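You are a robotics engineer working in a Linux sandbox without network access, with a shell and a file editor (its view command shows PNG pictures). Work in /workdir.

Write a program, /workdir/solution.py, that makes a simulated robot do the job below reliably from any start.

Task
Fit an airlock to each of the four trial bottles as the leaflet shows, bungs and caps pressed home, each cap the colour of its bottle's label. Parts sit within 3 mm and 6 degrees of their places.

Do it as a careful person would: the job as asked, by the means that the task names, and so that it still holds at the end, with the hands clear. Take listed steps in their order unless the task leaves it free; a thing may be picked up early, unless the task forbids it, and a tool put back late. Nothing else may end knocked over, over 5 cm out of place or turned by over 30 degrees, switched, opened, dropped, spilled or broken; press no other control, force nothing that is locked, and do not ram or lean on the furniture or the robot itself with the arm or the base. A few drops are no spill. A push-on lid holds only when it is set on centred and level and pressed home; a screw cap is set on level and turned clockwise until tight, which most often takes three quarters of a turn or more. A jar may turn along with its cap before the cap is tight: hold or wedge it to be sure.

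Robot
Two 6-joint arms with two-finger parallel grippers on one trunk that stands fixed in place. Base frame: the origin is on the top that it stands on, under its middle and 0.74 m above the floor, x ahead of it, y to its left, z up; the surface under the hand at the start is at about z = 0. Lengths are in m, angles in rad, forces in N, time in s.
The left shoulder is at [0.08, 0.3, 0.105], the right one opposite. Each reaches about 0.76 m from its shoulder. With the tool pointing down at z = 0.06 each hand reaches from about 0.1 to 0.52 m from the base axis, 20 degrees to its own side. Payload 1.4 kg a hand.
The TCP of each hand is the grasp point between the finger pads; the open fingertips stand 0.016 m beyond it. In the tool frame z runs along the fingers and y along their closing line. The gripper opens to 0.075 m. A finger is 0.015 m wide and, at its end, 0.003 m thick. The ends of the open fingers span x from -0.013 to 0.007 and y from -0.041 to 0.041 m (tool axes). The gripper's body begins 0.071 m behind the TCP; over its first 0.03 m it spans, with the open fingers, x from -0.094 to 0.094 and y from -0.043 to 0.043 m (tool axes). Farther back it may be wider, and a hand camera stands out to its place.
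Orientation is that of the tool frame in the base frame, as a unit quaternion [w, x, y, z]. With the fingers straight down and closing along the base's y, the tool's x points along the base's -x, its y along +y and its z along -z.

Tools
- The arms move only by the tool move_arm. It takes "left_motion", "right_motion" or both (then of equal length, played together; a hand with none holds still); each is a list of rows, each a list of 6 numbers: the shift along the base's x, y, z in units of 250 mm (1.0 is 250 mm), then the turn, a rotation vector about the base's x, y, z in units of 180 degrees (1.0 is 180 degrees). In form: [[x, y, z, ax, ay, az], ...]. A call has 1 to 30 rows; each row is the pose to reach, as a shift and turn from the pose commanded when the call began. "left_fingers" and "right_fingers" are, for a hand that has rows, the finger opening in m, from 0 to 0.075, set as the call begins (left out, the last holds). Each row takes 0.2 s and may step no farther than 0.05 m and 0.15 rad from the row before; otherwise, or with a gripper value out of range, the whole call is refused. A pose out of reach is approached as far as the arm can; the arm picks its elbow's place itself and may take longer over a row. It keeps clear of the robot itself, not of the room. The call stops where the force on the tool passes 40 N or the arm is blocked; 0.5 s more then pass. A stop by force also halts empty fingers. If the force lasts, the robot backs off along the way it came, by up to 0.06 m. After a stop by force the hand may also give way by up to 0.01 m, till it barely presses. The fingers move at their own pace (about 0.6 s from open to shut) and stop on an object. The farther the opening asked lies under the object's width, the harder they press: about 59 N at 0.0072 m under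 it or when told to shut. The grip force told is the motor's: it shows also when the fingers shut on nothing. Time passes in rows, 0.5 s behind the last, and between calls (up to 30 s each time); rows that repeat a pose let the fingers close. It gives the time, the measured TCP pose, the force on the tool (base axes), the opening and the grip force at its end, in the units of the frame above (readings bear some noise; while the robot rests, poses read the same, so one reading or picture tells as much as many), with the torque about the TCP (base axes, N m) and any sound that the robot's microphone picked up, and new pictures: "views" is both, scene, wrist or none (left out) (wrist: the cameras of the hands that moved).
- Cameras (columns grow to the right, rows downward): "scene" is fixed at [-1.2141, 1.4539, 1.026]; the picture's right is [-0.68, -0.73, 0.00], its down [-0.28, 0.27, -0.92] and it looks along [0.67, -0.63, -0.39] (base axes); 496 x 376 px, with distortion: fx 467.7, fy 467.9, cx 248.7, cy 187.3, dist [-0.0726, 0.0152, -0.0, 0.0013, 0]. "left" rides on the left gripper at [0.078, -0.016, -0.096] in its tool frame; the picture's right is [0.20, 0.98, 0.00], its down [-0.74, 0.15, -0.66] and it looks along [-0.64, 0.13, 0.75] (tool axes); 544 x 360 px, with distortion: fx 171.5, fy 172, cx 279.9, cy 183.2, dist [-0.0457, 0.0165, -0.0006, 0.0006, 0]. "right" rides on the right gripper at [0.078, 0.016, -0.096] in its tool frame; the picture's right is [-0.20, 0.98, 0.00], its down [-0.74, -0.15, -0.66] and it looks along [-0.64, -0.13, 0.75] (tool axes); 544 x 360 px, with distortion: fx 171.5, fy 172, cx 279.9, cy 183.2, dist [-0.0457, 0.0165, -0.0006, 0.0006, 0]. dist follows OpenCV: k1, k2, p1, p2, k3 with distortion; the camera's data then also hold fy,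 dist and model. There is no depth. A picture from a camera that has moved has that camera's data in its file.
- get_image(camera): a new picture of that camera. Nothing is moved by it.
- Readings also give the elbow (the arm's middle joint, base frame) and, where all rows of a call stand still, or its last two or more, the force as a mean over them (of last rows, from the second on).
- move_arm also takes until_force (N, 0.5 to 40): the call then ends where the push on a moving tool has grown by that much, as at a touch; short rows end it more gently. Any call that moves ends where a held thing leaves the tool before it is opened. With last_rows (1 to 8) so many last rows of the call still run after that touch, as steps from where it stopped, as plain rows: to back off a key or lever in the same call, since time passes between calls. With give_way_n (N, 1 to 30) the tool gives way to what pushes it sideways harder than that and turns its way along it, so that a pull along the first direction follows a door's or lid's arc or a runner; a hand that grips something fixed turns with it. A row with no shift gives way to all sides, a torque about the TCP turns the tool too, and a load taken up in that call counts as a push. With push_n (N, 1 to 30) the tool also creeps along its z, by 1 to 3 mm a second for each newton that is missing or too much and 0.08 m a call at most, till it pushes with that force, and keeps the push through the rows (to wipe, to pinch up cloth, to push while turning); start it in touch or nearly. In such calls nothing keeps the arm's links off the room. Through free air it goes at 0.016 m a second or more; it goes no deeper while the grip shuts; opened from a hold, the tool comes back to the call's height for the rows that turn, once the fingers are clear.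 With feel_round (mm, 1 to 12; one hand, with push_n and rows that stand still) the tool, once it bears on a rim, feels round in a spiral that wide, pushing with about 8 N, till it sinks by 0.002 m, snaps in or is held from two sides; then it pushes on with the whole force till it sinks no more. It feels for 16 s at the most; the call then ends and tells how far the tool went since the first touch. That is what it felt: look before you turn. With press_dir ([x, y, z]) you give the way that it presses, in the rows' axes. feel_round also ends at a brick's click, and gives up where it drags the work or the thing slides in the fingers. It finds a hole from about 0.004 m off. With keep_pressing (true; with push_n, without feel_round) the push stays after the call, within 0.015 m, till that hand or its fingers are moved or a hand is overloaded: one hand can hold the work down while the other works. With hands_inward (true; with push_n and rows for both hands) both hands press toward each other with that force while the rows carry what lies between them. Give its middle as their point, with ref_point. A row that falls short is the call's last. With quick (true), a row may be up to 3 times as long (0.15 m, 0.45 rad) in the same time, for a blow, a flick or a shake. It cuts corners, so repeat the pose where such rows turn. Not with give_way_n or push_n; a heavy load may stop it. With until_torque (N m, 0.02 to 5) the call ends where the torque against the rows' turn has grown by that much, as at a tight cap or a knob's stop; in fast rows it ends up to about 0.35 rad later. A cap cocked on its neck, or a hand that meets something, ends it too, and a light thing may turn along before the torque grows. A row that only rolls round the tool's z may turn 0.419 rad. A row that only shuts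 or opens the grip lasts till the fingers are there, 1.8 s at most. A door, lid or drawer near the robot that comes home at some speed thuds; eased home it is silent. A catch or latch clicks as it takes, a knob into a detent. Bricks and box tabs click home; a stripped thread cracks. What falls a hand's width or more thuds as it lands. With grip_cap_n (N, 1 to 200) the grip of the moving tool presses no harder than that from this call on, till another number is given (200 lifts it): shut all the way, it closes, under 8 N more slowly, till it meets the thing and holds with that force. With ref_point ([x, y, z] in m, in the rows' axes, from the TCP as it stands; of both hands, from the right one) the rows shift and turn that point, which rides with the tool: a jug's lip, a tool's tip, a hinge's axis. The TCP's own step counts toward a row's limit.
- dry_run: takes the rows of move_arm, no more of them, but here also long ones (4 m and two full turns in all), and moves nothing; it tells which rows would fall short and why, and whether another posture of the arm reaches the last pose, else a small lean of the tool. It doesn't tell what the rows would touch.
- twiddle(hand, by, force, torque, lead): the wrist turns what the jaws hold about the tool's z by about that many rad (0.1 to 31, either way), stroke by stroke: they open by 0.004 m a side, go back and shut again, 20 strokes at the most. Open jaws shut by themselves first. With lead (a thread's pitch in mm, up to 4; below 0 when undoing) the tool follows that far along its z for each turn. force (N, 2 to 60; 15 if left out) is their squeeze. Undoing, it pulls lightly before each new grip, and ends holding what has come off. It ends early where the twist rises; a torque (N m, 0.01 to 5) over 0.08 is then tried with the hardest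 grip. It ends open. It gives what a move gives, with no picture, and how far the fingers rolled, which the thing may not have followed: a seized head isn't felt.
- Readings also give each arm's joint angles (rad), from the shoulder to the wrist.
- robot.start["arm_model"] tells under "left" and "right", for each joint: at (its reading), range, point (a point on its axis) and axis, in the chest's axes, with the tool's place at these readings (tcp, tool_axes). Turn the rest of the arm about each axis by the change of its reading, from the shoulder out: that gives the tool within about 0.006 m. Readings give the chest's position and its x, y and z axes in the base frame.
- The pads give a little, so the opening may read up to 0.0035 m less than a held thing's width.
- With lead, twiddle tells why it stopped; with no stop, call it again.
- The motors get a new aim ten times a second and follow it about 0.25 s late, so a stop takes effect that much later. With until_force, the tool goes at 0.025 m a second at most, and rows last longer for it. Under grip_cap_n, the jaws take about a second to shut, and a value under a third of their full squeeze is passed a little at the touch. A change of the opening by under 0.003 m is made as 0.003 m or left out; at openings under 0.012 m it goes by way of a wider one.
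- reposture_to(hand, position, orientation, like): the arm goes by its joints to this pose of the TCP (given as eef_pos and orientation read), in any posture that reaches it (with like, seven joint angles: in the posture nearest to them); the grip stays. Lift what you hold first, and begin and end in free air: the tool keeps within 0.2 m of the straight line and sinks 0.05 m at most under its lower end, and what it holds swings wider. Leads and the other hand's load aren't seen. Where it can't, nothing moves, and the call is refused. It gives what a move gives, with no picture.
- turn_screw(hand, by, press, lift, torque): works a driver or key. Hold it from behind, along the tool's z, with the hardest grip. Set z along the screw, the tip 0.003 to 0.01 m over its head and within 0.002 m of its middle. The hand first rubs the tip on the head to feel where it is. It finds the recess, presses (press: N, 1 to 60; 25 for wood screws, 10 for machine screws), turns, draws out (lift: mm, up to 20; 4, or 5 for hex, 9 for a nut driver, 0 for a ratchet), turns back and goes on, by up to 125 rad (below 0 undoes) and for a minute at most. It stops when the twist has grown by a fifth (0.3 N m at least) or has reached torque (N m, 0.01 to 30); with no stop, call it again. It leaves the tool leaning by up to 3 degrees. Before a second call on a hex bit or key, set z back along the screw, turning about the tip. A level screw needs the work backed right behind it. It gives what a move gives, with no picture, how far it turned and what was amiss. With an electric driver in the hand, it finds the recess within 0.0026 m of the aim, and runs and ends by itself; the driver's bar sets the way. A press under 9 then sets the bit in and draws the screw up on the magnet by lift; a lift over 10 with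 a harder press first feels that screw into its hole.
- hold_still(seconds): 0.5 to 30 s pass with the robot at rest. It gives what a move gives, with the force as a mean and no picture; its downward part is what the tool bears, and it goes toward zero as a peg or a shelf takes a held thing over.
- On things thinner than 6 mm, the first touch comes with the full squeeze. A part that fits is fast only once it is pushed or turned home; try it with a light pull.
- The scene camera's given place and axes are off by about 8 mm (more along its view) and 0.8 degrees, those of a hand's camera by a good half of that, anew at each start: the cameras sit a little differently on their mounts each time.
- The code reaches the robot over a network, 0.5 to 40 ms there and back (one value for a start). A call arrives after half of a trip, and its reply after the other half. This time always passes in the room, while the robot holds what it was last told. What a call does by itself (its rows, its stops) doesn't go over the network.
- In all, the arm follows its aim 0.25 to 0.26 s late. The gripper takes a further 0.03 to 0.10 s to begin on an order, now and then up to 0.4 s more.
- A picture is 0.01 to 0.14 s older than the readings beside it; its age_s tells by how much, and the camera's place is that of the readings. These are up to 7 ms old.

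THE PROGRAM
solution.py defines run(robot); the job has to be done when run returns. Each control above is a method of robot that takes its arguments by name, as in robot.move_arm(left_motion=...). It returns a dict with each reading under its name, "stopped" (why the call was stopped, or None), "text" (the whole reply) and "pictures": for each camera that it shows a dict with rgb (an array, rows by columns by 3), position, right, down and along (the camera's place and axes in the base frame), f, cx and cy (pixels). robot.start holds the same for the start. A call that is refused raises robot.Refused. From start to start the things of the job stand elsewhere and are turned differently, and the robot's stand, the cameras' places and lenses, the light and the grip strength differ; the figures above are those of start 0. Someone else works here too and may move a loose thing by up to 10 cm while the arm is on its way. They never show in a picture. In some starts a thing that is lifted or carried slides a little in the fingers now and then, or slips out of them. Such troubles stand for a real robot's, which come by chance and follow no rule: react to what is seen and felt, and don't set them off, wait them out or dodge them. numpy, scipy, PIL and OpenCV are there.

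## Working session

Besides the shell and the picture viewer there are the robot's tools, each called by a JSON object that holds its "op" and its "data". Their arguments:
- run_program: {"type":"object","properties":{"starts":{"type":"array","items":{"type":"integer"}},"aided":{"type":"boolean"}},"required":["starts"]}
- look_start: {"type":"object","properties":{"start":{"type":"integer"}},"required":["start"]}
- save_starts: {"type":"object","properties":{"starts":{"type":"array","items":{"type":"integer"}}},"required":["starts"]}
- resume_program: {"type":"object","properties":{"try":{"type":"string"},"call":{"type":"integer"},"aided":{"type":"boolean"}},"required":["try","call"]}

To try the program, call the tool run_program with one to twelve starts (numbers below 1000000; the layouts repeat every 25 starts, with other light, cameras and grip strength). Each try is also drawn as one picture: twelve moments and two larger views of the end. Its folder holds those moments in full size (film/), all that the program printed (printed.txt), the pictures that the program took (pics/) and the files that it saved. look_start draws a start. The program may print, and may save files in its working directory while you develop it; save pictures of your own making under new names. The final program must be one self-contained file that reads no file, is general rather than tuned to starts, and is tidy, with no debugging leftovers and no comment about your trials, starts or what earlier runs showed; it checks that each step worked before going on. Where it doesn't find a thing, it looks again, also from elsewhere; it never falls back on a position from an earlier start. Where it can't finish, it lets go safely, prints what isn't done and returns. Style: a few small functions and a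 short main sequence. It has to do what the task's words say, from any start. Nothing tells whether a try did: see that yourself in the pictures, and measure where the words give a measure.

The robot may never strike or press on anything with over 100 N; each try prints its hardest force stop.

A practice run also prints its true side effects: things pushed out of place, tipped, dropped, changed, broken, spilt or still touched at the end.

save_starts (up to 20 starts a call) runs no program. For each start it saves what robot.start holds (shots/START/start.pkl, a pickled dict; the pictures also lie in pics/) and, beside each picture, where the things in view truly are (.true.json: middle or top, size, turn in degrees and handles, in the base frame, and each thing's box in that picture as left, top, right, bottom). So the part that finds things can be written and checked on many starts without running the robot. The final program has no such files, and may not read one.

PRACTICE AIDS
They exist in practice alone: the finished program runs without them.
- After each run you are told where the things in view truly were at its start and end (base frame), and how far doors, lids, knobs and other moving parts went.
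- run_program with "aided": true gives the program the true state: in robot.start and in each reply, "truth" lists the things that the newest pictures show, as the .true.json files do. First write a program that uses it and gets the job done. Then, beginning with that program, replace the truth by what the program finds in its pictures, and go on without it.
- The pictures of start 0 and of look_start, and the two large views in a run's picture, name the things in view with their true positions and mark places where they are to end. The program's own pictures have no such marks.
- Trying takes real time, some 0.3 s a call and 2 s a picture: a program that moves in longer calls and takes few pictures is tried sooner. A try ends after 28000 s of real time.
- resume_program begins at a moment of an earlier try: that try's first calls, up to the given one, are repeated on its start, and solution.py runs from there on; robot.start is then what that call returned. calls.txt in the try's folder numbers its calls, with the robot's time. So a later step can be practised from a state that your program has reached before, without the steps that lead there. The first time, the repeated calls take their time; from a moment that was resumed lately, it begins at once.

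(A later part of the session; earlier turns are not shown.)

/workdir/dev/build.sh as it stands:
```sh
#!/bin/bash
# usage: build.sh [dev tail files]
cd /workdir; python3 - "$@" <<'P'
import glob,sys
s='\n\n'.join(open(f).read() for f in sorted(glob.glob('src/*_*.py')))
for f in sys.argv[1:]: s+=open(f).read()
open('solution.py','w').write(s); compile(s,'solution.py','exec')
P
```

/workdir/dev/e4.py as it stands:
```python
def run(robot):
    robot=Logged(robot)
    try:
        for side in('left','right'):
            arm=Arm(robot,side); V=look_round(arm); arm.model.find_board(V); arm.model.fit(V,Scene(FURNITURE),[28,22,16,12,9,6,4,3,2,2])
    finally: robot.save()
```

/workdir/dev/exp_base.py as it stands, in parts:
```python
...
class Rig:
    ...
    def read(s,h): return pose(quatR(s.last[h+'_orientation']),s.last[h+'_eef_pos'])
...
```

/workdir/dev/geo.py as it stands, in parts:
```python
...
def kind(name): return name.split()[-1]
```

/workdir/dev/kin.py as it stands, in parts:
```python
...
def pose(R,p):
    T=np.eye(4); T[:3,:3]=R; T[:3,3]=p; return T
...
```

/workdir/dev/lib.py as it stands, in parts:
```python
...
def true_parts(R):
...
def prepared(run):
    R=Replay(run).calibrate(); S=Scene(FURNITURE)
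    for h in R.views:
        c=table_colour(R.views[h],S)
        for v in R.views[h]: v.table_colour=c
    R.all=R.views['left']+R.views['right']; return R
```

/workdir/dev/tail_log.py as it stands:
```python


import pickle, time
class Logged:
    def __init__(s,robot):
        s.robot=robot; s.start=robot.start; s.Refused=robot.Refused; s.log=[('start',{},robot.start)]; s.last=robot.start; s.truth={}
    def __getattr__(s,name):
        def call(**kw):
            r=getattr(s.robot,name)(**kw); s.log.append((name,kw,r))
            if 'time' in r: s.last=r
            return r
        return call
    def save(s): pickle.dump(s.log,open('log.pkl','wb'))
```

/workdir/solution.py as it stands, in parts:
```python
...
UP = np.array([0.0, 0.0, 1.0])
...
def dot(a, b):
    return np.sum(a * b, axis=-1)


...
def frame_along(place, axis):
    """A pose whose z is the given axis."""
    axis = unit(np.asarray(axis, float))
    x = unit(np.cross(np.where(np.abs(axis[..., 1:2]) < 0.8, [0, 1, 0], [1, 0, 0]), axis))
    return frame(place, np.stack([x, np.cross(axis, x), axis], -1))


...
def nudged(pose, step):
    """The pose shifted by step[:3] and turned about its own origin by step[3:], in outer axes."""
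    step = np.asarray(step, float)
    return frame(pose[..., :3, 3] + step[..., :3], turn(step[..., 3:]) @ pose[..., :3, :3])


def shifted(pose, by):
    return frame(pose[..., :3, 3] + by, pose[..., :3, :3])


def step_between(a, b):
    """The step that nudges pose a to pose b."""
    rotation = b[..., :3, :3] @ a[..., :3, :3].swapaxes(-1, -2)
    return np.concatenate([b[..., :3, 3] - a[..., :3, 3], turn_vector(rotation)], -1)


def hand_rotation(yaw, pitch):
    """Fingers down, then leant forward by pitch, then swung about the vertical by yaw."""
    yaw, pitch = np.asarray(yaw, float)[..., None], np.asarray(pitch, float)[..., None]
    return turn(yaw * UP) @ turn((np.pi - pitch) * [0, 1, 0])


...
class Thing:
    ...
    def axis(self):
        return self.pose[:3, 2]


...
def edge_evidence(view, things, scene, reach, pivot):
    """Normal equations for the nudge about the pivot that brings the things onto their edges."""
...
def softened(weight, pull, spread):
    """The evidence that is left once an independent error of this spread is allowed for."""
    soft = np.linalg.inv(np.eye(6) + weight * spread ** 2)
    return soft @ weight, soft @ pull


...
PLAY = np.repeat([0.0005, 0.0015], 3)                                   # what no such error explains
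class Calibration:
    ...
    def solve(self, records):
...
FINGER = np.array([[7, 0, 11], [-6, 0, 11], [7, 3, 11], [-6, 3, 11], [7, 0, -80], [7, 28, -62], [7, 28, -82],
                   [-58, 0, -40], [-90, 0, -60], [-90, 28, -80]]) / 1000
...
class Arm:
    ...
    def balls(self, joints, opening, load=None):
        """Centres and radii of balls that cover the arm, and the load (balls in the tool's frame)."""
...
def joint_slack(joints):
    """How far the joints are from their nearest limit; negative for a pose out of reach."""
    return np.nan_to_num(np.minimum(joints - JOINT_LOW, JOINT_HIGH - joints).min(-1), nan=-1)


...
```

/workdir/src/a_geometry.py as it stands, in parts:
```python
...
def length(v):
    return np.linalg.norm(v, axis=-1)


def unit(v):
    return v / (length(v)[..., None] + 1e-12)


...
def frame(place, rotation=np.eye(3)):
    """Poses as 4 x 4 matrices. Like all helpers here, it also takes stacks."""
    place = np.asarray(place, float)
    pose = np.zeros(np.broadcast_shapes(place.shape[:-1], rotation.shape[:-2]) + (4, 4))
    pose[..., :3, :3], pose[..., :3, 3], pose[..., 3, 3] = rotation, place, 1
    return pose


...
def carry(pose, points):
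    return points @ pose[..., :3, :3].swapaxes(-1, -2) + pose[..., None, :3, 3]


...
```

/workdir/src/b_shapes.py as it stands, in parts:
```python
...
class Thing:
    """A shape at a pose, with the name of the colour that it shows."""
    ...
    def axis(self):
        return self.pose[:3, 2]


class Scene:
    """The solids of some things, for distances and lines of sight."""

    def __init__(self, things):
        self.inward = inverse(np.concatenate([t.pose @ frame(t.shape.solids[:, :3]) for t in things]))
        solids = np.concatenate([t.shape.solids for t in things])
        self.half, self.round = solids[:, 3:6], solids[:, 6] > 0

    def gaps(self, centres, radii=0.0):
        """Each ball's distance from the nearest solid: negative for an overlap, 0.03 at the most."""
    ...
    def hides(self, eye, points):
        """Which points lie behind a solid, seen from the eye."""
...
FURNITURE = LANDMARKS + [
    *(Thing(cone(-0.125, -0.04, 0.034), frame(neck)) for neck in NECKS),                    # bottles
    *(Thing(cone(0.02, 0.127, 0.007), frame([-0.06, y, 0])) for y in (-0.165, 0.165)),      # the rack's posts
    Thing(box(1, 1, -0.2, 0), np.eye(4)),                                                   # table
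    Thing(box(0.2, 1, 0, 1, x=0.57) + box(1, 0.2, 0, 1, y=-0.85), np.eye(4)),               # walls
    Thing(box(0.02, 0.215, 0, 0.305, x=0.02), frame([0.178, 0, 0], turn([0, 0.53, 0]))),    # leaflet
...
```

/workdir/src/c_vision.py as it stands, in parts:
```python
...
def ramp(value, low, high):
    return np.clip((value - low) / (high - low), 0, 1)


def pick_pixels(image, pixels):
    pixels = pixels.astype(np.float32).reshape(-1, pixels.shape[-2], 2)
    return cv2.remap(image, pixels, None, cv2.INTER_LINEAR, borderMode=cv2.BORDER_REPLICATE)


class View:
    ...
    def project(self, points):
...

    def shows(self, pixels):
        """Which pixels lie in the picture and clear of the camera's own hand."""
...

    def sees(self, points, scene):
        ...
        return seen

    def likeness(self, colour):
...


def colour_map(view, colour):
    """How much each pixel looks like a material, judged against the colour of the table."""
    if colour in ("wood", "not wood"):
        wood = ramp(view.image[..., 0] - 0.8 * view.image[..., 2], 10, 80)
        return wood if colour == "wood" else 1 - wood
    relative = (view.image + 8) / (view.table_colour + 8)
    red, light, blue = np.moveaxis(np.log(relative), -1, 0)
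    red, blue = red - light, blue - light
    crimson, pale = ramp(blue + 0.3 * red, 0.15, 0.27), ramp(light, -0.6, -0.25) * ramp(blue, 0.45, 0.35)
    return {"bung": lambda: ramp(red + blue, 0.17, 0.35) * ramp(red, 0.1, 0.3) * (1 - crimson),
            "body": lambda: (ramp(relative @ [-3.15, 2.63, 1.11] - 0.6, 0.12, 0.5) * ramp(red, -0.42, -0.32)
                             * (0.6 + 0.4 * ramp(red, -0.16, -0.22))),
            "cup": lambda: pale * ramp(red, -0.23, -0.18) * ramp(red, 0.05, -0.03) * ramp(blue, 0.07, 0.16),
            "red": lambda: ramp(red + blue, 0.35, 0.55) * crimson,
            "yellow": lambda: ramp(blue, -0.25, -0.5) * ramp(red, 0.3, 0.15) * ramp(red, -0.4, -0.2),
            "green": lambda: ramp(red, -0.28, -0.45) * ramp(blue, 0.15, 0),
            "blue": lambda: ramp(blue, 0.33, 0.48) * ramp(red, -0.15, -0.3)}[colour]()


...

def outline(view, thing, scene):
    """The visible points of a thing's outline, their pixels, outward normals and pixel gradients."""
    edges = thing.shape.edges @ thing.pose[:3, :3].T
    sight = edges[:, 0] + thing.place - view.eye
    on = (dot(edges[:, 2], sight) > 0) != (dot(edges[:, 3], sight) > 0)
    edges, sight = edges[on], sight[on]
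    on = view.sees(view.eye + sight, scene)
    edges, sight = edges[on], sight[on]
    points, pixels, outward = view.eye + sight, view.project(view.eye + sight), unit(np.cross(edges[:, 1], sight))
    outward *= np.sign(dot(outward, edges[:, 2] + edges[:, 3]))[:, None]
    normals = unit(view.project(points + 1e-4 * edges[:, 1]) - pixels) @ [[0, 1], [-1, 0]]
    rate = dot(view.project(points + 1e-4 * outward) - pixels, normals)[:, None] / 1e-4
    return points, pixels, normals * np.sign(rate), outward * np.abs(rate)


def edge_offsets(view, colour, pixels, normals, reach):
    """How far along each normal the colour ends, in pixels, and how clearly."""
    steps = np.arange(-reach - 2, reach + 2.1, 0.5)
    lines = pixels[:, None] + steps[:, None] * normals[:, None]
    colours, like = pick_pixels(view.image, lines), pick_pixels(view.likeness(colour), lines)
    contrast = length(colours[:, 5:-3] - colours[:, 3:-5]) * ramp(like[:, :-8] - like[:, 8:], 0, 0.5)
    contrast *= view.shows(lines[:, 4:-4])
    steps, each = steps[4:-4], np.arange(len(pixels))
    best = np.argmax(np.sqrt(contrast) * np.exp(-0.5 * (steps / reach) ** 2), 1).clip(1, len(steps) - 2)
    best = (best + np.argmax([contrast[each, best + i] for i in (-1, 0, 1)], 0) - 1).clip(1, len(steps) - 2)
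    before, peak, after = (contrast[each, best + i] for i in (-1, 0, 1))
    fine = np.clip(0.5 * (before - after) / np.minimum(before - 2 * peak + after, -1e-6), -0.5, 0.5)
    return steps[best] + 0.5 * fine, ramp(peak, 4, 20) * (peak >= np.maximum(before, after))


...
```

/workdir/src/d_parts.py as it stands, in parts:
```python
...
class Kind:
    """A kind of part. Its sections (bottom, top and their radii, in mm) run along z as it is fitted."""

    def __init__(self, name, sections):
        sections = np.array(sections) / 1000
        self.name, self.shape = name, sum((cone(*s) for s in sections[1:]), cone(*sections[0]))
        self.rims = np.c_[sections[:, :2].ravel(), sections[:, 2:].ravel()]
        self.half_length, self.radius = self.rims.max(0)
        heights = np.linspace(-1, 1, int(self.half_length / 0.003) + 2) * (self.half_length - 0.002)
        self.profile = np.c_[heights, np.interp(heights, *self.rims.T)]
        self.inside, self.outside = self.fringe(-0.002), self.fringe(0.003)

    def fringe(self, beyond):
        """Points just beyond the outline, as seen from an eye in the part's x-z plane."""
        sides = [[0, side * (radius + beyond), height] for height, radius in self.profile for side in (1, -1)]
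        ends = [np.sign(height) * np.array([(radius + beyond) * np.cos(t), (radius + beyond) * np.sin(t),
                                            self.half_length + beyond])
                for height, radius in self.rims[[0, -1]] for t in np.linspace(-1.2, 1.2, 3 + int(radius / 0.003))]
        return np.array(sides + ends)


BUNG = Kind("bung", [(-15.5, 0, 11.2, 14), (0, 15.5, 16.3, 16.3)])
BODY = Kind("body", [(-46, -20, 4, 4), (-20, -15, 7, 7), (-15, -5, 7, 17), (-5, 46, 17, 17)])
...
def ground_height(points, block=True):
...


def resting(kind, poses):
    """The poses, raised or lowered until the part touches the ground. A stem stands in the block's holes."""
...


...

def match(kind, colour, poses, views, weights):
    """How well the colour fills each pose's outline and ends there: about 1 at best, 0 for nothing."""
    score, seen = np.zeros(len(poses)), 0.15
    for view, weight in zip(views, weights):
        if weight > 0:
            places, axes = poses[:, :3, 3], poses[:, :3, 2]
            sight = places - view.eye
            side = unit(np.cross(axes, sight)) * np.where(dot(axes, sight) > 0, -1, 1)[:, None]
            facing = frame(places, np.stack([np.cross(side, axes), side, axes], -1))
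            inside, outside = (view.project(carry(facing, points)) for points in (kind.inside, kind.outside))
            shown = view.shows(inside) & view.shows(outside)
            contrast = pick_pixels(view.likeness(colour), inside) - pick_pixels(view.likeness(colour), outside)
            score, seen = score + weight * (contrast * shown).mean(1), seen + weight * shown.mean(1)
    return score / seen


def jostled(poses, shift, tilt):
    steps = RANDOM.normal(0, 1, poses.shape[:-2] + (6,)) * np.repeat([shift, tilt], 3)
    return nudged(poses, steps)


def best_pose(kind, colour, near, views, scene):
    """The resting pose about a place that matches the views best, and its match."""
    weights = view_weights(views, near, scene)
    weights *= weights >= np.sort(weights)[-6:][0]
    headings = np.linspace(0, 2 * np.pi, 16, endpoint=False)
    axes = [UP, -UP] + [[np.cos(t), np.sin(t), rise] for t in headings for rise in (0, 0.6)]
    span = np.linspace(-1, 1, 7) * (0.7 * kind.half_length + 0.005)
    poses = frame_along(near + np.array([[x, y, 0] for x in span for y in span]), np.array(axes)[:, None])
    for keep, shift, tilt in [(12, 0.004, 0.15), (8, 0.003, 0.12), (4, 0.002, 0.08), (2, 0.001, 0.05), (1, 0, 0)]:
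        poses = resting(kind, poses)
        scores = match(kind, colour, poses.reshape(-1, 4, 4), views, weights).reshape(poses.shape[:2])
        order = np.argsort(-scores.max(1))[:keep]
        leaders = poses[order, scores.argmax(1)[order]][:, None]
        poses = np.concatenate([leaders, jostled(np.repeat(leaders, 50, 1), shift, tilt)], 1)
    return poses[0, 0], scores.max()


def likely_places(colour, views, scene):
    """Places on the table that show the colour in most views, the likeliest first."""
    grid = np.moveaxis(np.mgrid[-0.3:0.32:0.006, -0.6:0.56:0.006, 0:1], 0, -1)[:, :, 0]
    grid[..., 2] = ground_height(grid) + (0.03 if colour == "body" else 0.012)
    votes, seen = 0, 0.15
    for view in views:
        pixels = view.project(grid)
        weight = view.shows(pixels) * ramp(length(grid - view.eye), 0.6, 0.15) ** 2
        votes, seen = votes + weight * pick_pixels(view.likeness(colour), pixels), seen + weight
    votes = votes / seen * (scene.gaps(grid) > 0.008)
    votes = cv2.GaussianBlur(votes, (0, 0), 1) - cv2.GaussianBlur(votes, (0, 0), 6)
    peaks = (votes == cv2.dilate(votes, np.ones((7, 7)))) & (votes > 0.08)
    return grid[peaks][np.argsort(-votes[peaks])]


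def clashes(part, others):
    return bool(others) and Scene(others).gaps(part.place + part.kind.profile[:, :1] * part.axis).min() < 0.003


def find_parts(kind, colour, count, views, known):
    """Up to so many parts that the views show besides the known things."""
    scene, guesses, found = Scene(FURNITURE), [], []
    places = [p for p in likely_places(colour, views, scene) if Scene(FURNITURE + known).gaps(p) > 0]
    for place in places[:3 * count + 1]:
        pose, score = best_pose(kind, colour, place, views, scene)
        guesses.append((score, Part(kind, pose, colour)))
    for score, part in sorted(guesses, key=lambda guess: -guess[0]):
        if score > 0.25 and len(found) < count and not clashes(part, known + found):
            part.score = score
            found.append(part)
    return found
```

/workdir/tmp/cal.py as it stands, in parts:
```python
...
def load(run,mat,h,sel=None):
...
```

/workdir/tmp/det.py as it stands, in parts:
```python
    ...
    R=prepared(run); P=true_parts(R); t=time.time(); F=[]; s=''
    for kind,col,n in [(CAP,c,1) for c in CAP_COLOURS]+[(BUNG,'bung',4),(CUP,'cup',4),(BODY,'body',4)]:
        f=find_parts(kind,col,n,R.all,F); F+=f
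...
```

View /workdir/tmp/m.png

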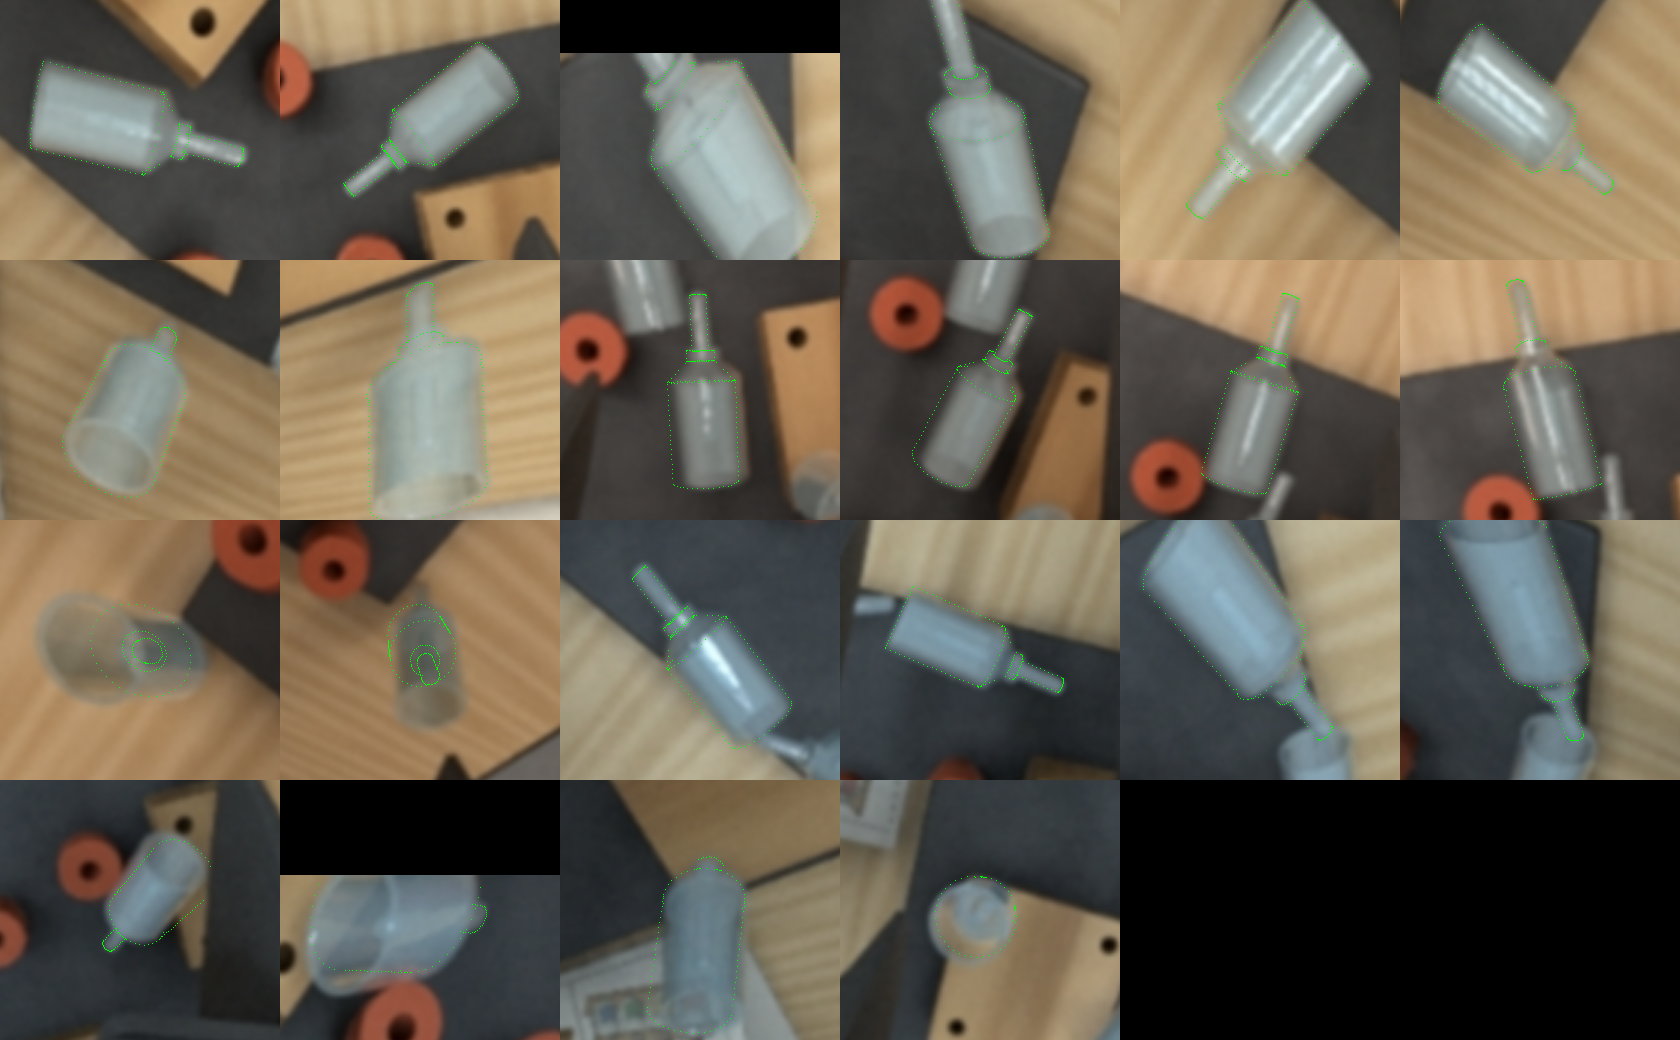

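```bash
cd /workdir; python3 - <<'E'
p='/workdir/src/c_vision.py'; s=open(p).read()
a=s.index('"body": lambda'); b=s.index('            "cup": lambda')
s=s[:a]+'''"body": lambda: ramp(red, -0.42, -0.32) * (0.7 * ramp(relative @ [-3.15, 2.63, 1.11], 0.45, 1.5)
                                                       + 0.3 * pale * ramp(red, -0.15, -0.25)),
'''+s[b:]
s=s.replace("ramp(like[:, :-8] - like[:, 8:], 0, 0.5)","ramp(like[:, :-8] - like[:, 8:], 0, 0.3)")
a=s.index('def outline'); b=s.index('    normals = unit(view.project')
s=s[:a]+'''def outline(view, thing, scene):
    """The visible points of a thing's outline, their pixels, outward normals and pixel gradients."""
    points, along, outward = thing.contour(view.eye)
    seen = view.sees(points, scene)
    points, along, outward = points[seen], along[seen], outward[seen]
    pixels = view.project(points)
'''+s[b:]
s=s.replace("1e-4 * edges[:, 1]","1e-4 * along")
open(p,'w').write(s)
p='/workdir/src/b_shapes.py'; s=open(p).read()
s=s.replace('''        return self.pose[:3, 2]

''','''        return self.pose[:3, 2]

    def contour(self, eye):
        """Where its surface turns away from the eye: points, their directions and outward normals."""
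        edges = self.shape.edges @ self.pose[:3, :3].T
        sight = edges[:, 0] + self.place - eye
        on = (dot(edges[:, 2], sight) > 0) != (dot(edges[:, 3], sight) > 0)
        edges, outward = edges[on], unit(np.cross(edges[on, 1], sight[on]))
        return eye + sight[on], edges[:, 1], outward * np.sign(dot(outward, edges[:, 2] + edges[:, 3]))[:, None]

''')
open(p,'w').write(s)
p='/workdir/src/d_parts.py'; s=open(p).read()
a=s.index('        self.inside, self.outside'); b=s.index('BUNG = ')
s=s[:a]+'''        self.outlines = np.array([self.outline_from(angle) for angle in np.radians(np.arange(5, 180, 10))])

    def outline_from(self, angle, count=48):
        """Evenly spread points and normals of the outline, for an eye that far from z toward x."""
        eye, thing = 0.25 * np.array([np.sin(angle), 0, np.cos(angle)]), Thing(self.shape, np.eye(4))
        points, _, outward = thing.contour(eye)
        outer = ~Scene([thing]).hides(eye, eye + 2 * (points + 0.0015 * outward - eye))
        points, outward = points[outer], outward[outer]
        rays, chosen = unit(points - eye), [0]
        while len(chosen) < count:
            chosen.append(np.argmin((rays @ rays[chosen].T).max(1)))
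        return points[chosen], outward[chosen]


'''+s[b:]
a=s.index('def match('); b=s.index('def jostled')
s=s[:a]+'''def match(kind, colour, poses, views, weights, fringe=0.002):
    """How well the colour ends within the fringe of each pose's outline: 1 at best, 0 for nothing."""
    places, axes, score, seen = poses[:, :3, 3], poses[:, :3, 2], np.zeros(len(poses)), 0.15
    for view, weight in zip(views, weights):
        if weight > 0:
            to_eye = unit(view.eye - places)
            side = unit(np.cross(axes, to_eye))
            facing = frame(places, np.stack([np.cross(side, axes), side, axes], -1))
            outlines = kind.outlines[(np.degrees(np.arccos(0.999 * dot(axes, to_eye))) // 10).astype(int)]
            inside, outside = (view.project(carry(facing, outlines[:, 0] + by * outlines[:, 1]))
                               for by in (-fringe, fringe))
            shown = view.shows(inside) & view.shows(outside)
            contrast = pick_pixels(view.likeness(colour), inside) - pick_pixels(view.likeness(colour), outside)
            score = score + weight * (np.tanh(2.5 * contrast) * shown).mean(1)
            seen = seen + weight * shown.mean(1)
    return score / seen


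'''+s[b:]
s=s.replace('''    for keep, shift, tilt in [(12, 0.004, 0.15), (8, 0.003, 0.12), (4, 0.002, 0.08), (2, 0.001, 0.05), (1, 0, 0)]:
        poses = resting(kind, poses)
        scores = match(kind, colour, poses.reshape(-1, 4, 4), views, weights).reshape(poses.shape[:2])
''','''    for keep, fringe in [(12, 0.007), (8, 0.005), (5, 0.004), (4, 0.003), (3, 0.002), (1, 0.0015)]:
        poses = resting(kind, poses)
        scores = match(kind, colour, poses.reshape(-1, 4, 4), views, weights, fringe).reshape(poses.shape[:2])
''').replace("jostled(np.repeat(leaders, 50, 1), shift, tilt)","jostled(np.repeat(leaders, 50, 1), 0.5 * fringe, 20 * fringe)")
s=s.replace('''def likely_places(colour, views, scene):
    """Places on the table that show the colour in most views, the likeliest first."""
    grid = np.moveaxis(np.mgrid[-0.3:0.32:0.006, -0.6:0.56:0.006, 0:1], 0, -1)[:, :, 0]
    grid[..., 2] = ground_height(grid) + (0.03 if colour == "body" else 0.012)
    votes, seen = 0, 0.15
    for view in views:
        pixels = view.project(grid)
        weight = view.shows(pixels) * ramp(length(grid - view.eye), 0.6, 0.15) ** 2
        votes, seen = votes + weight * pick_pixels(view.likeness(colour), pixels), seen + weight
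    votes = votes / seen * (scene.gaps(grid) > 0.008)
    votes = cv2.GaussianBlur(votes, (0, 0), 1) - cv2.GaussianBlur(votes, (0, 0), 6)
    peaks = (votes == cv2.dilate(votes, np.ones((7, 7)))) & (votes > 0.08)
    return grid[peaks][np.argsort(-votes[peaks])]
''','''def colour_votes(colour, grid, views):
    """How much more the views show of the colour at each grid point than round about."""
    votes, seen = 0, 0.15
    for view in views:
        pixels = view.project(grid)
        weight = view.shows(pixels) * ramp(length(grid - view.eye), 0.6, 0.15) ** 2
        votes, seen = votes + weight * pick_pixels(view.likeness(colour), pixels), seen + weight
    return cv2.GaussianBlur(votes / seen, (0, 0), 1) - cv2.GaussianBlur(votes / seen, (0, 0), 5)


def likely_places(kind, colour, views, scene):
    """Free places on the table where the colour stands out, the likeliest first."""
    grid = np.moveaxis(np.mgrid[-0.3:0.32:0.006, -0.6:0.56:0.006, 0:1], 0, -1)[:, :, 0]
    grid[..., 2] = ground_height(grid) + 0.014
    votes = np.max([colour_votes(colour, grid + rise * UP, views) for rise in [0] + [0.04] * (kind is BODY)], 0)
    peaks = (votes == cv2.dilate(votes, np.ones((7, 7)))) & (votes > 0.06) & (scene.gaps(grid) > 0.004)
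    return grid[peaks][np.argsort(-votes[peaks])]
''')
s=s.replace('''    places = [p for p in likely_places(colour, views, scene) if Scene(FURNITURE + known).gaps(p) > 0]
    for place in places[:3 * count + 1]:''','''    for place in likely_places(kind, colour, views, Scene(FURNITURE + known))[:3 * count]:''')
open(p,'w').write(s)
E
python3 tmp/det.py '007*'
```

```text
007_start100 8s  red:0.68/1 yel:0.83/1 gre:0.80/1 blu:0.56/2 bun:0.84/1 bun:0.82/1 bun:0.80/0 bun:0.75/1 cup:0.81/2 cup:0.72/2 cup:0.77/1 cup:0.81/1 bod:0.61/1 bod:0.64/1 bod:0.58/1 bod:0.54/2
007_start101 8s  red:0.65/2 yel:0.84/1 gre:0.74/3 blu:0.65/3 bun:0.80/1 bun:0.76/2 bun:0.77/1 bun:0.79/1 cup:0.69/7[!89/101] cup:0.61/1 cup:0.70/4[!89/81] cup:0.69/1
   MISSED body [ 40. 225.  56.] tilt 0; found [(array([ -6.54, 278.19,  26.64]), np.float64(0.5)), (array([-27.64, 357.86,  26.  ]), np.float64(0.43)), (array([145.46, 392.88,  46.15]), np.float64(0.36)), (array([192.73, 217.69,  17.48]), np.float64(0.29))]
 bod:0.43/1 bod:0.36/4 bod:0.50/1
007_start103 7s  red:0.74/2 yel:0.82/1 gre:0.79/1 blu:0.73/1 bun:0.81/1 bun:0.82/1 bun:0.84/1 bun:0.79/0 cup:0.73/2 cup:0.79/2 cup:0.86/2 cup:0.82/2 bod:0.52/3 bod:0.65/0 bod:0.59/1 bod:0.59/1
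007_start105 8s  red:0.73/0 yel:0.81/2 gre:0.89/1 blu:0.63/2 bun:0.65/2 bun:0.83/0 bun:0.80/1 bun:0.75/1 cup:0.75/2 cup:0.87/1 cup:0.84/1 cup:0.85/1 bod:0.56/1 bod:0.54/2 bod:0.37/3 bod:0.44/1
```

```bash
cd /workdir
python3 - <<'E'
p='/workdir/src/d_parts.py'; s=open(p).read()
s=s.replace('''def clashes(''','''def snap_to_edges(part, views, others, trust):
    """Fit a part's pose to its edges. `trust` weighs the nudges away from the pose that it has."""
    start = part.pose
    for reach in (5, 4, 3, 2, 2):
        scene, weight, pull = Scene(others + [part]), trust, trust @ step_between(part.pose, start)
        for view in views:
            more = softened(*edge_evidence(view, [part], scene, reach, part.place), PLAY / 2)
            weight, pull = weight + more[0], pull + more[1]
        part.pose = nudged(part.pose, np.linalg.solve(weight, pull))


def snap_to_ground(part, views, others):
    """Fit a part that rests on the ground to its edges."""
    snap_to_edges(part, views, others, np.diag(np.array([0.005, 0.005, 0.001, 0.1, 0.1, 0.2]) ** -2))
    level = abs(part.axis[2]) > 0.985
    part.pose = resting(part.kind, frame_along(part.place, part.axis * UP) if level else part.pose)
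    tilt = 0.002 if level else 0.05
    snap_to_edges(part, views, others, np.diag(np.array([0.005, 0.005, 0.0004, tilt, tilt, 0.2]) ** -2))


def clashes(''')
s=s.replace('''    def __init__(self, name, sections):
        sections = np.array(sections) / 1000
''','''    def __init__(self, name, sections, grips, squeeze, seat, entry):
        sections = np.array(sections) / 1000
        self.grips, self.squeeze, self.seat, self.entry = np.array(grips) / 1000, squeeze, seat / 1000, entry / 1000
''')
s=s.replace('''    """A kind of part. Its sections (bottom, top and their radii, in mm) run along z as it is fitted."""
''','''    """A kind of part, with z up as it is fitted and lengths in mm.

    sections: bottom, top and their radii. grips: heights down to which the fingers may reach. squeeze: N.
    seat: height of its middle over the neck once it is let go. entry: how far it goes in to get there.
    """
''')
a=s.index('BUNG = '); b=s.index('CAP_COLOURS')
s=s[:a]+'''BUNG = Kind("bung", [(-15.5, 0, 11.2, 14), (0, 15.5, 16.3, 16.3)], grips=[2], squeeze=40, seat=0, entry=15.5)
BODY = Kind("body", [(-46, -20, 4, 4), (-20, -15, 7, 7), (-15, -5, 7, 17), (-5, 46, 17, 17)],
            grips=[2, 18], squeeze=30, seat=35.5, entry=26)
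CUP = Kind("cup", [(-19, 19, 11, 10.4)], grips=[2], squeeze=10, seat=83, entry=18)
CAP = Kind("cap", [(-7.5, 7.5, 20.3, 20.3)], grips=[-5], squeeze=20, seat=76, entry=13)
'''+s[b:]
s=s.replace('''        self.outlines = ''','''        self.balls = np.c_[self.profile[:, :1] * UP, np.minimum(self.profile[:, 1], self.half_length)]
        self.outlines = ''')
open(p,'w').write(s)
E
cat > src/h_grasps.py <<'E'
# ---------------------------------------------------------------------------- choosing grasps

YAWS = np.radians(np.arange(-180, 180, 10))
PITCHES = np.radians([*range(-130, 0, 10), *range(0, 60, 5), *range(60, 131, 10)])
LIFT, ROOM = 0.04, 0.006


def grasps(kind):
    """Tool poses in the part's frame, by hold and by yaw about its axis, and how good each hold is."""
    pitch, low, depth = (a.ravel() for a in np.meshgrid(PITCHES, kind.grips, [0.003, 0.007]))
    pinch = np.c_[np.full_like(depth, -0.001), 0 * depth, depth]
    down = np.c_[np.sin(pitch), 0 * pitch, np.cos(pitch)]
    height = low + dot(FINGER[[0, 1, 7], None] - pinch, down)[:2].max(0)
    poses = frame(height[:, None, None] * UP, hand_rotation(YAWS, pitch[:, None])) @ frame(-pinch)[:, None]
    return poses, 1 - 0.15 * (depth > 0.005) - 0.1 * (low > kind.grips[0]) - 0.12 * np.abs(pitch - 0.7)


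def comfort(arm, tools, rise, scene, opening):
    """From 0 to 1: how far the arm is from its limits and from other things, at each pose and above it."""
    joints = arm.model.joints(shifted(tools[..., None, :, :], np.linspace(0, rise, 3)[:, None] * UP))
    result = ramp(joint_slack(joints).min(-1), 0.03, 0.2)
    centres, radii = arm.balls(joints[result > 0], opening)
    room = scene.gaps(centres, radii) / np.clip(0.5 * radii, 0.002, 0.012)
    result[result > 0] *= ramp(room.min((-1, -2)), 0.2, 1.2)
    return result


class Move:
    """A way to take a part and to put it at a goal."""

    def __init__(self, merit, arm, part, grasp, goal, placing):
        self.merit, self.arm, self.part, self.grasp, self.goal, self.placing = merit, arm, part, grasp, goal, placing


def best_move(bench, part, goal, rise, pose=None):
    """The best way for either arm to bring the part, from its pose or another one, to the goal."""
    poses, liking = grasps(part.kind)
    best, opening = None, 2 * (part.kind.radius + ROOM)
    for arm in bench.arms:
        scene = Scene(bench.things(arm, without=part))
        taking = comfort(arm, (part.pose if pose is None else pose) @ poses, LIFT, scene, opening)
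        holds = np.nonzero(taking.max(1))[0]
        if len(holds):
            putting = comfort(arm, goal @ poses[holds], rise, scene, opening - ROOM)
            merit = np.sqrt(taking[holds].max(1) * putting.max(1)) * liking[holds]
            i = merit.argmax()
            if merit[i] > (best.merit if best else 0):
                hold = poses[holds[i]]
                best = Move(merit[i], arm, part, hold[taking[holds[i]].argmax()], goal, hold[putting[i].argmax()])
    return best
E
cat > tmp/plan.py <<'E'
import sys,json; sys.path.insert(0,'dev')
from lib import *
KIND=dict(bung=BUNG,body=BODY,cup=CUP,cap=CAP)
def layout(n):
    T={}
    for f in glob.glob(f'shots/{n}/pics/*.true.json')+glob.glob(f'shots/{n+25}/pics/*.true.json'):
        j=json.load(open(f)); j=j if isinstance(j,list) else j.get('things',j)
        for t in j: T.setdefault(tuple(t['centre']),t)
    mat=None
    for t in T.values():
        if t['name']=='black work board': mat=np.array([*t['centre'][:2],0])
        if t['name']=='yeast trial stand': mat=np.array([t['centre'][0]+.06,t['centre'][1],0])
    return mat,[t for t in T.values() if t['name'].split()[-1] in KIND]
if __name__=='__main__':
  for n in range(25):
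    mat,T=layout(n); print(n,mat,len(T),end=' | ')
E
python3 tmp/plan.py; cat tmp/tr2.py
```

```text
0 None 16 | 1 [0.35 0.05 0.  ] 15 | 2 None 16 | 3 [0.35 0.05 0.  ] 15 | 4 [ 0.35 -0.05  0.  ] 16 | 5 None 16 | 6 None 16 | 7 [0.35 0.05 0.  ] 15 | 8 None 16 | 9 None 16 | 10 [ 0.35 -0.05  0.  ] 15 | 11 None 16 | 12 None 16 | 13 None 16 | 14 [0.35 0.05 0.  ] 15 | 15 None 16 | 16 [0.35 0.05 0.  ] 15 | 17 None 16 | 18 None 16 | 19 [ 0.35 -0.05  0.  ] 15 | 20 None 16 | 21 [ 0.3  -0.05  0.  ] 15 | 22 [0.35 0.05 0.  ] 15 | 23 None 16 | 24 None 16 | import json,sys,glob
for s in list(range(25))+[25,26,50,51]:
    th={}
    for c in ['scene','left','right']:
        d=json.load(open(f'shots/{s}/pics/000_{c}.true.json'))
        for t in d['things']: th[(t['name'],tuple(t['centre']))]=t
    print('==',s)
    for w in ['body','bung','cup','cap']:
        print('  ',w,' '.join(f"({t['centre'][0]*1000:.0f},{t['centre'][1]*1000:.0f},{t['centre'][2]*1000:.0f}|{t['tilt']})" for k,t in sorted(th.items()) if t['name'].endswith(w)))
    o=[(t['name'],t['centre'],t['size']) for t in th.values() if not any(t['name'].endswith(w) for w in ['body','bung','cup','cap','work board'])]
    if o: print(o)
```

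```bash
cd /workdir; dev/build.sh dev/tail_log.py dev/e4.py
```

```text
(no output)
```

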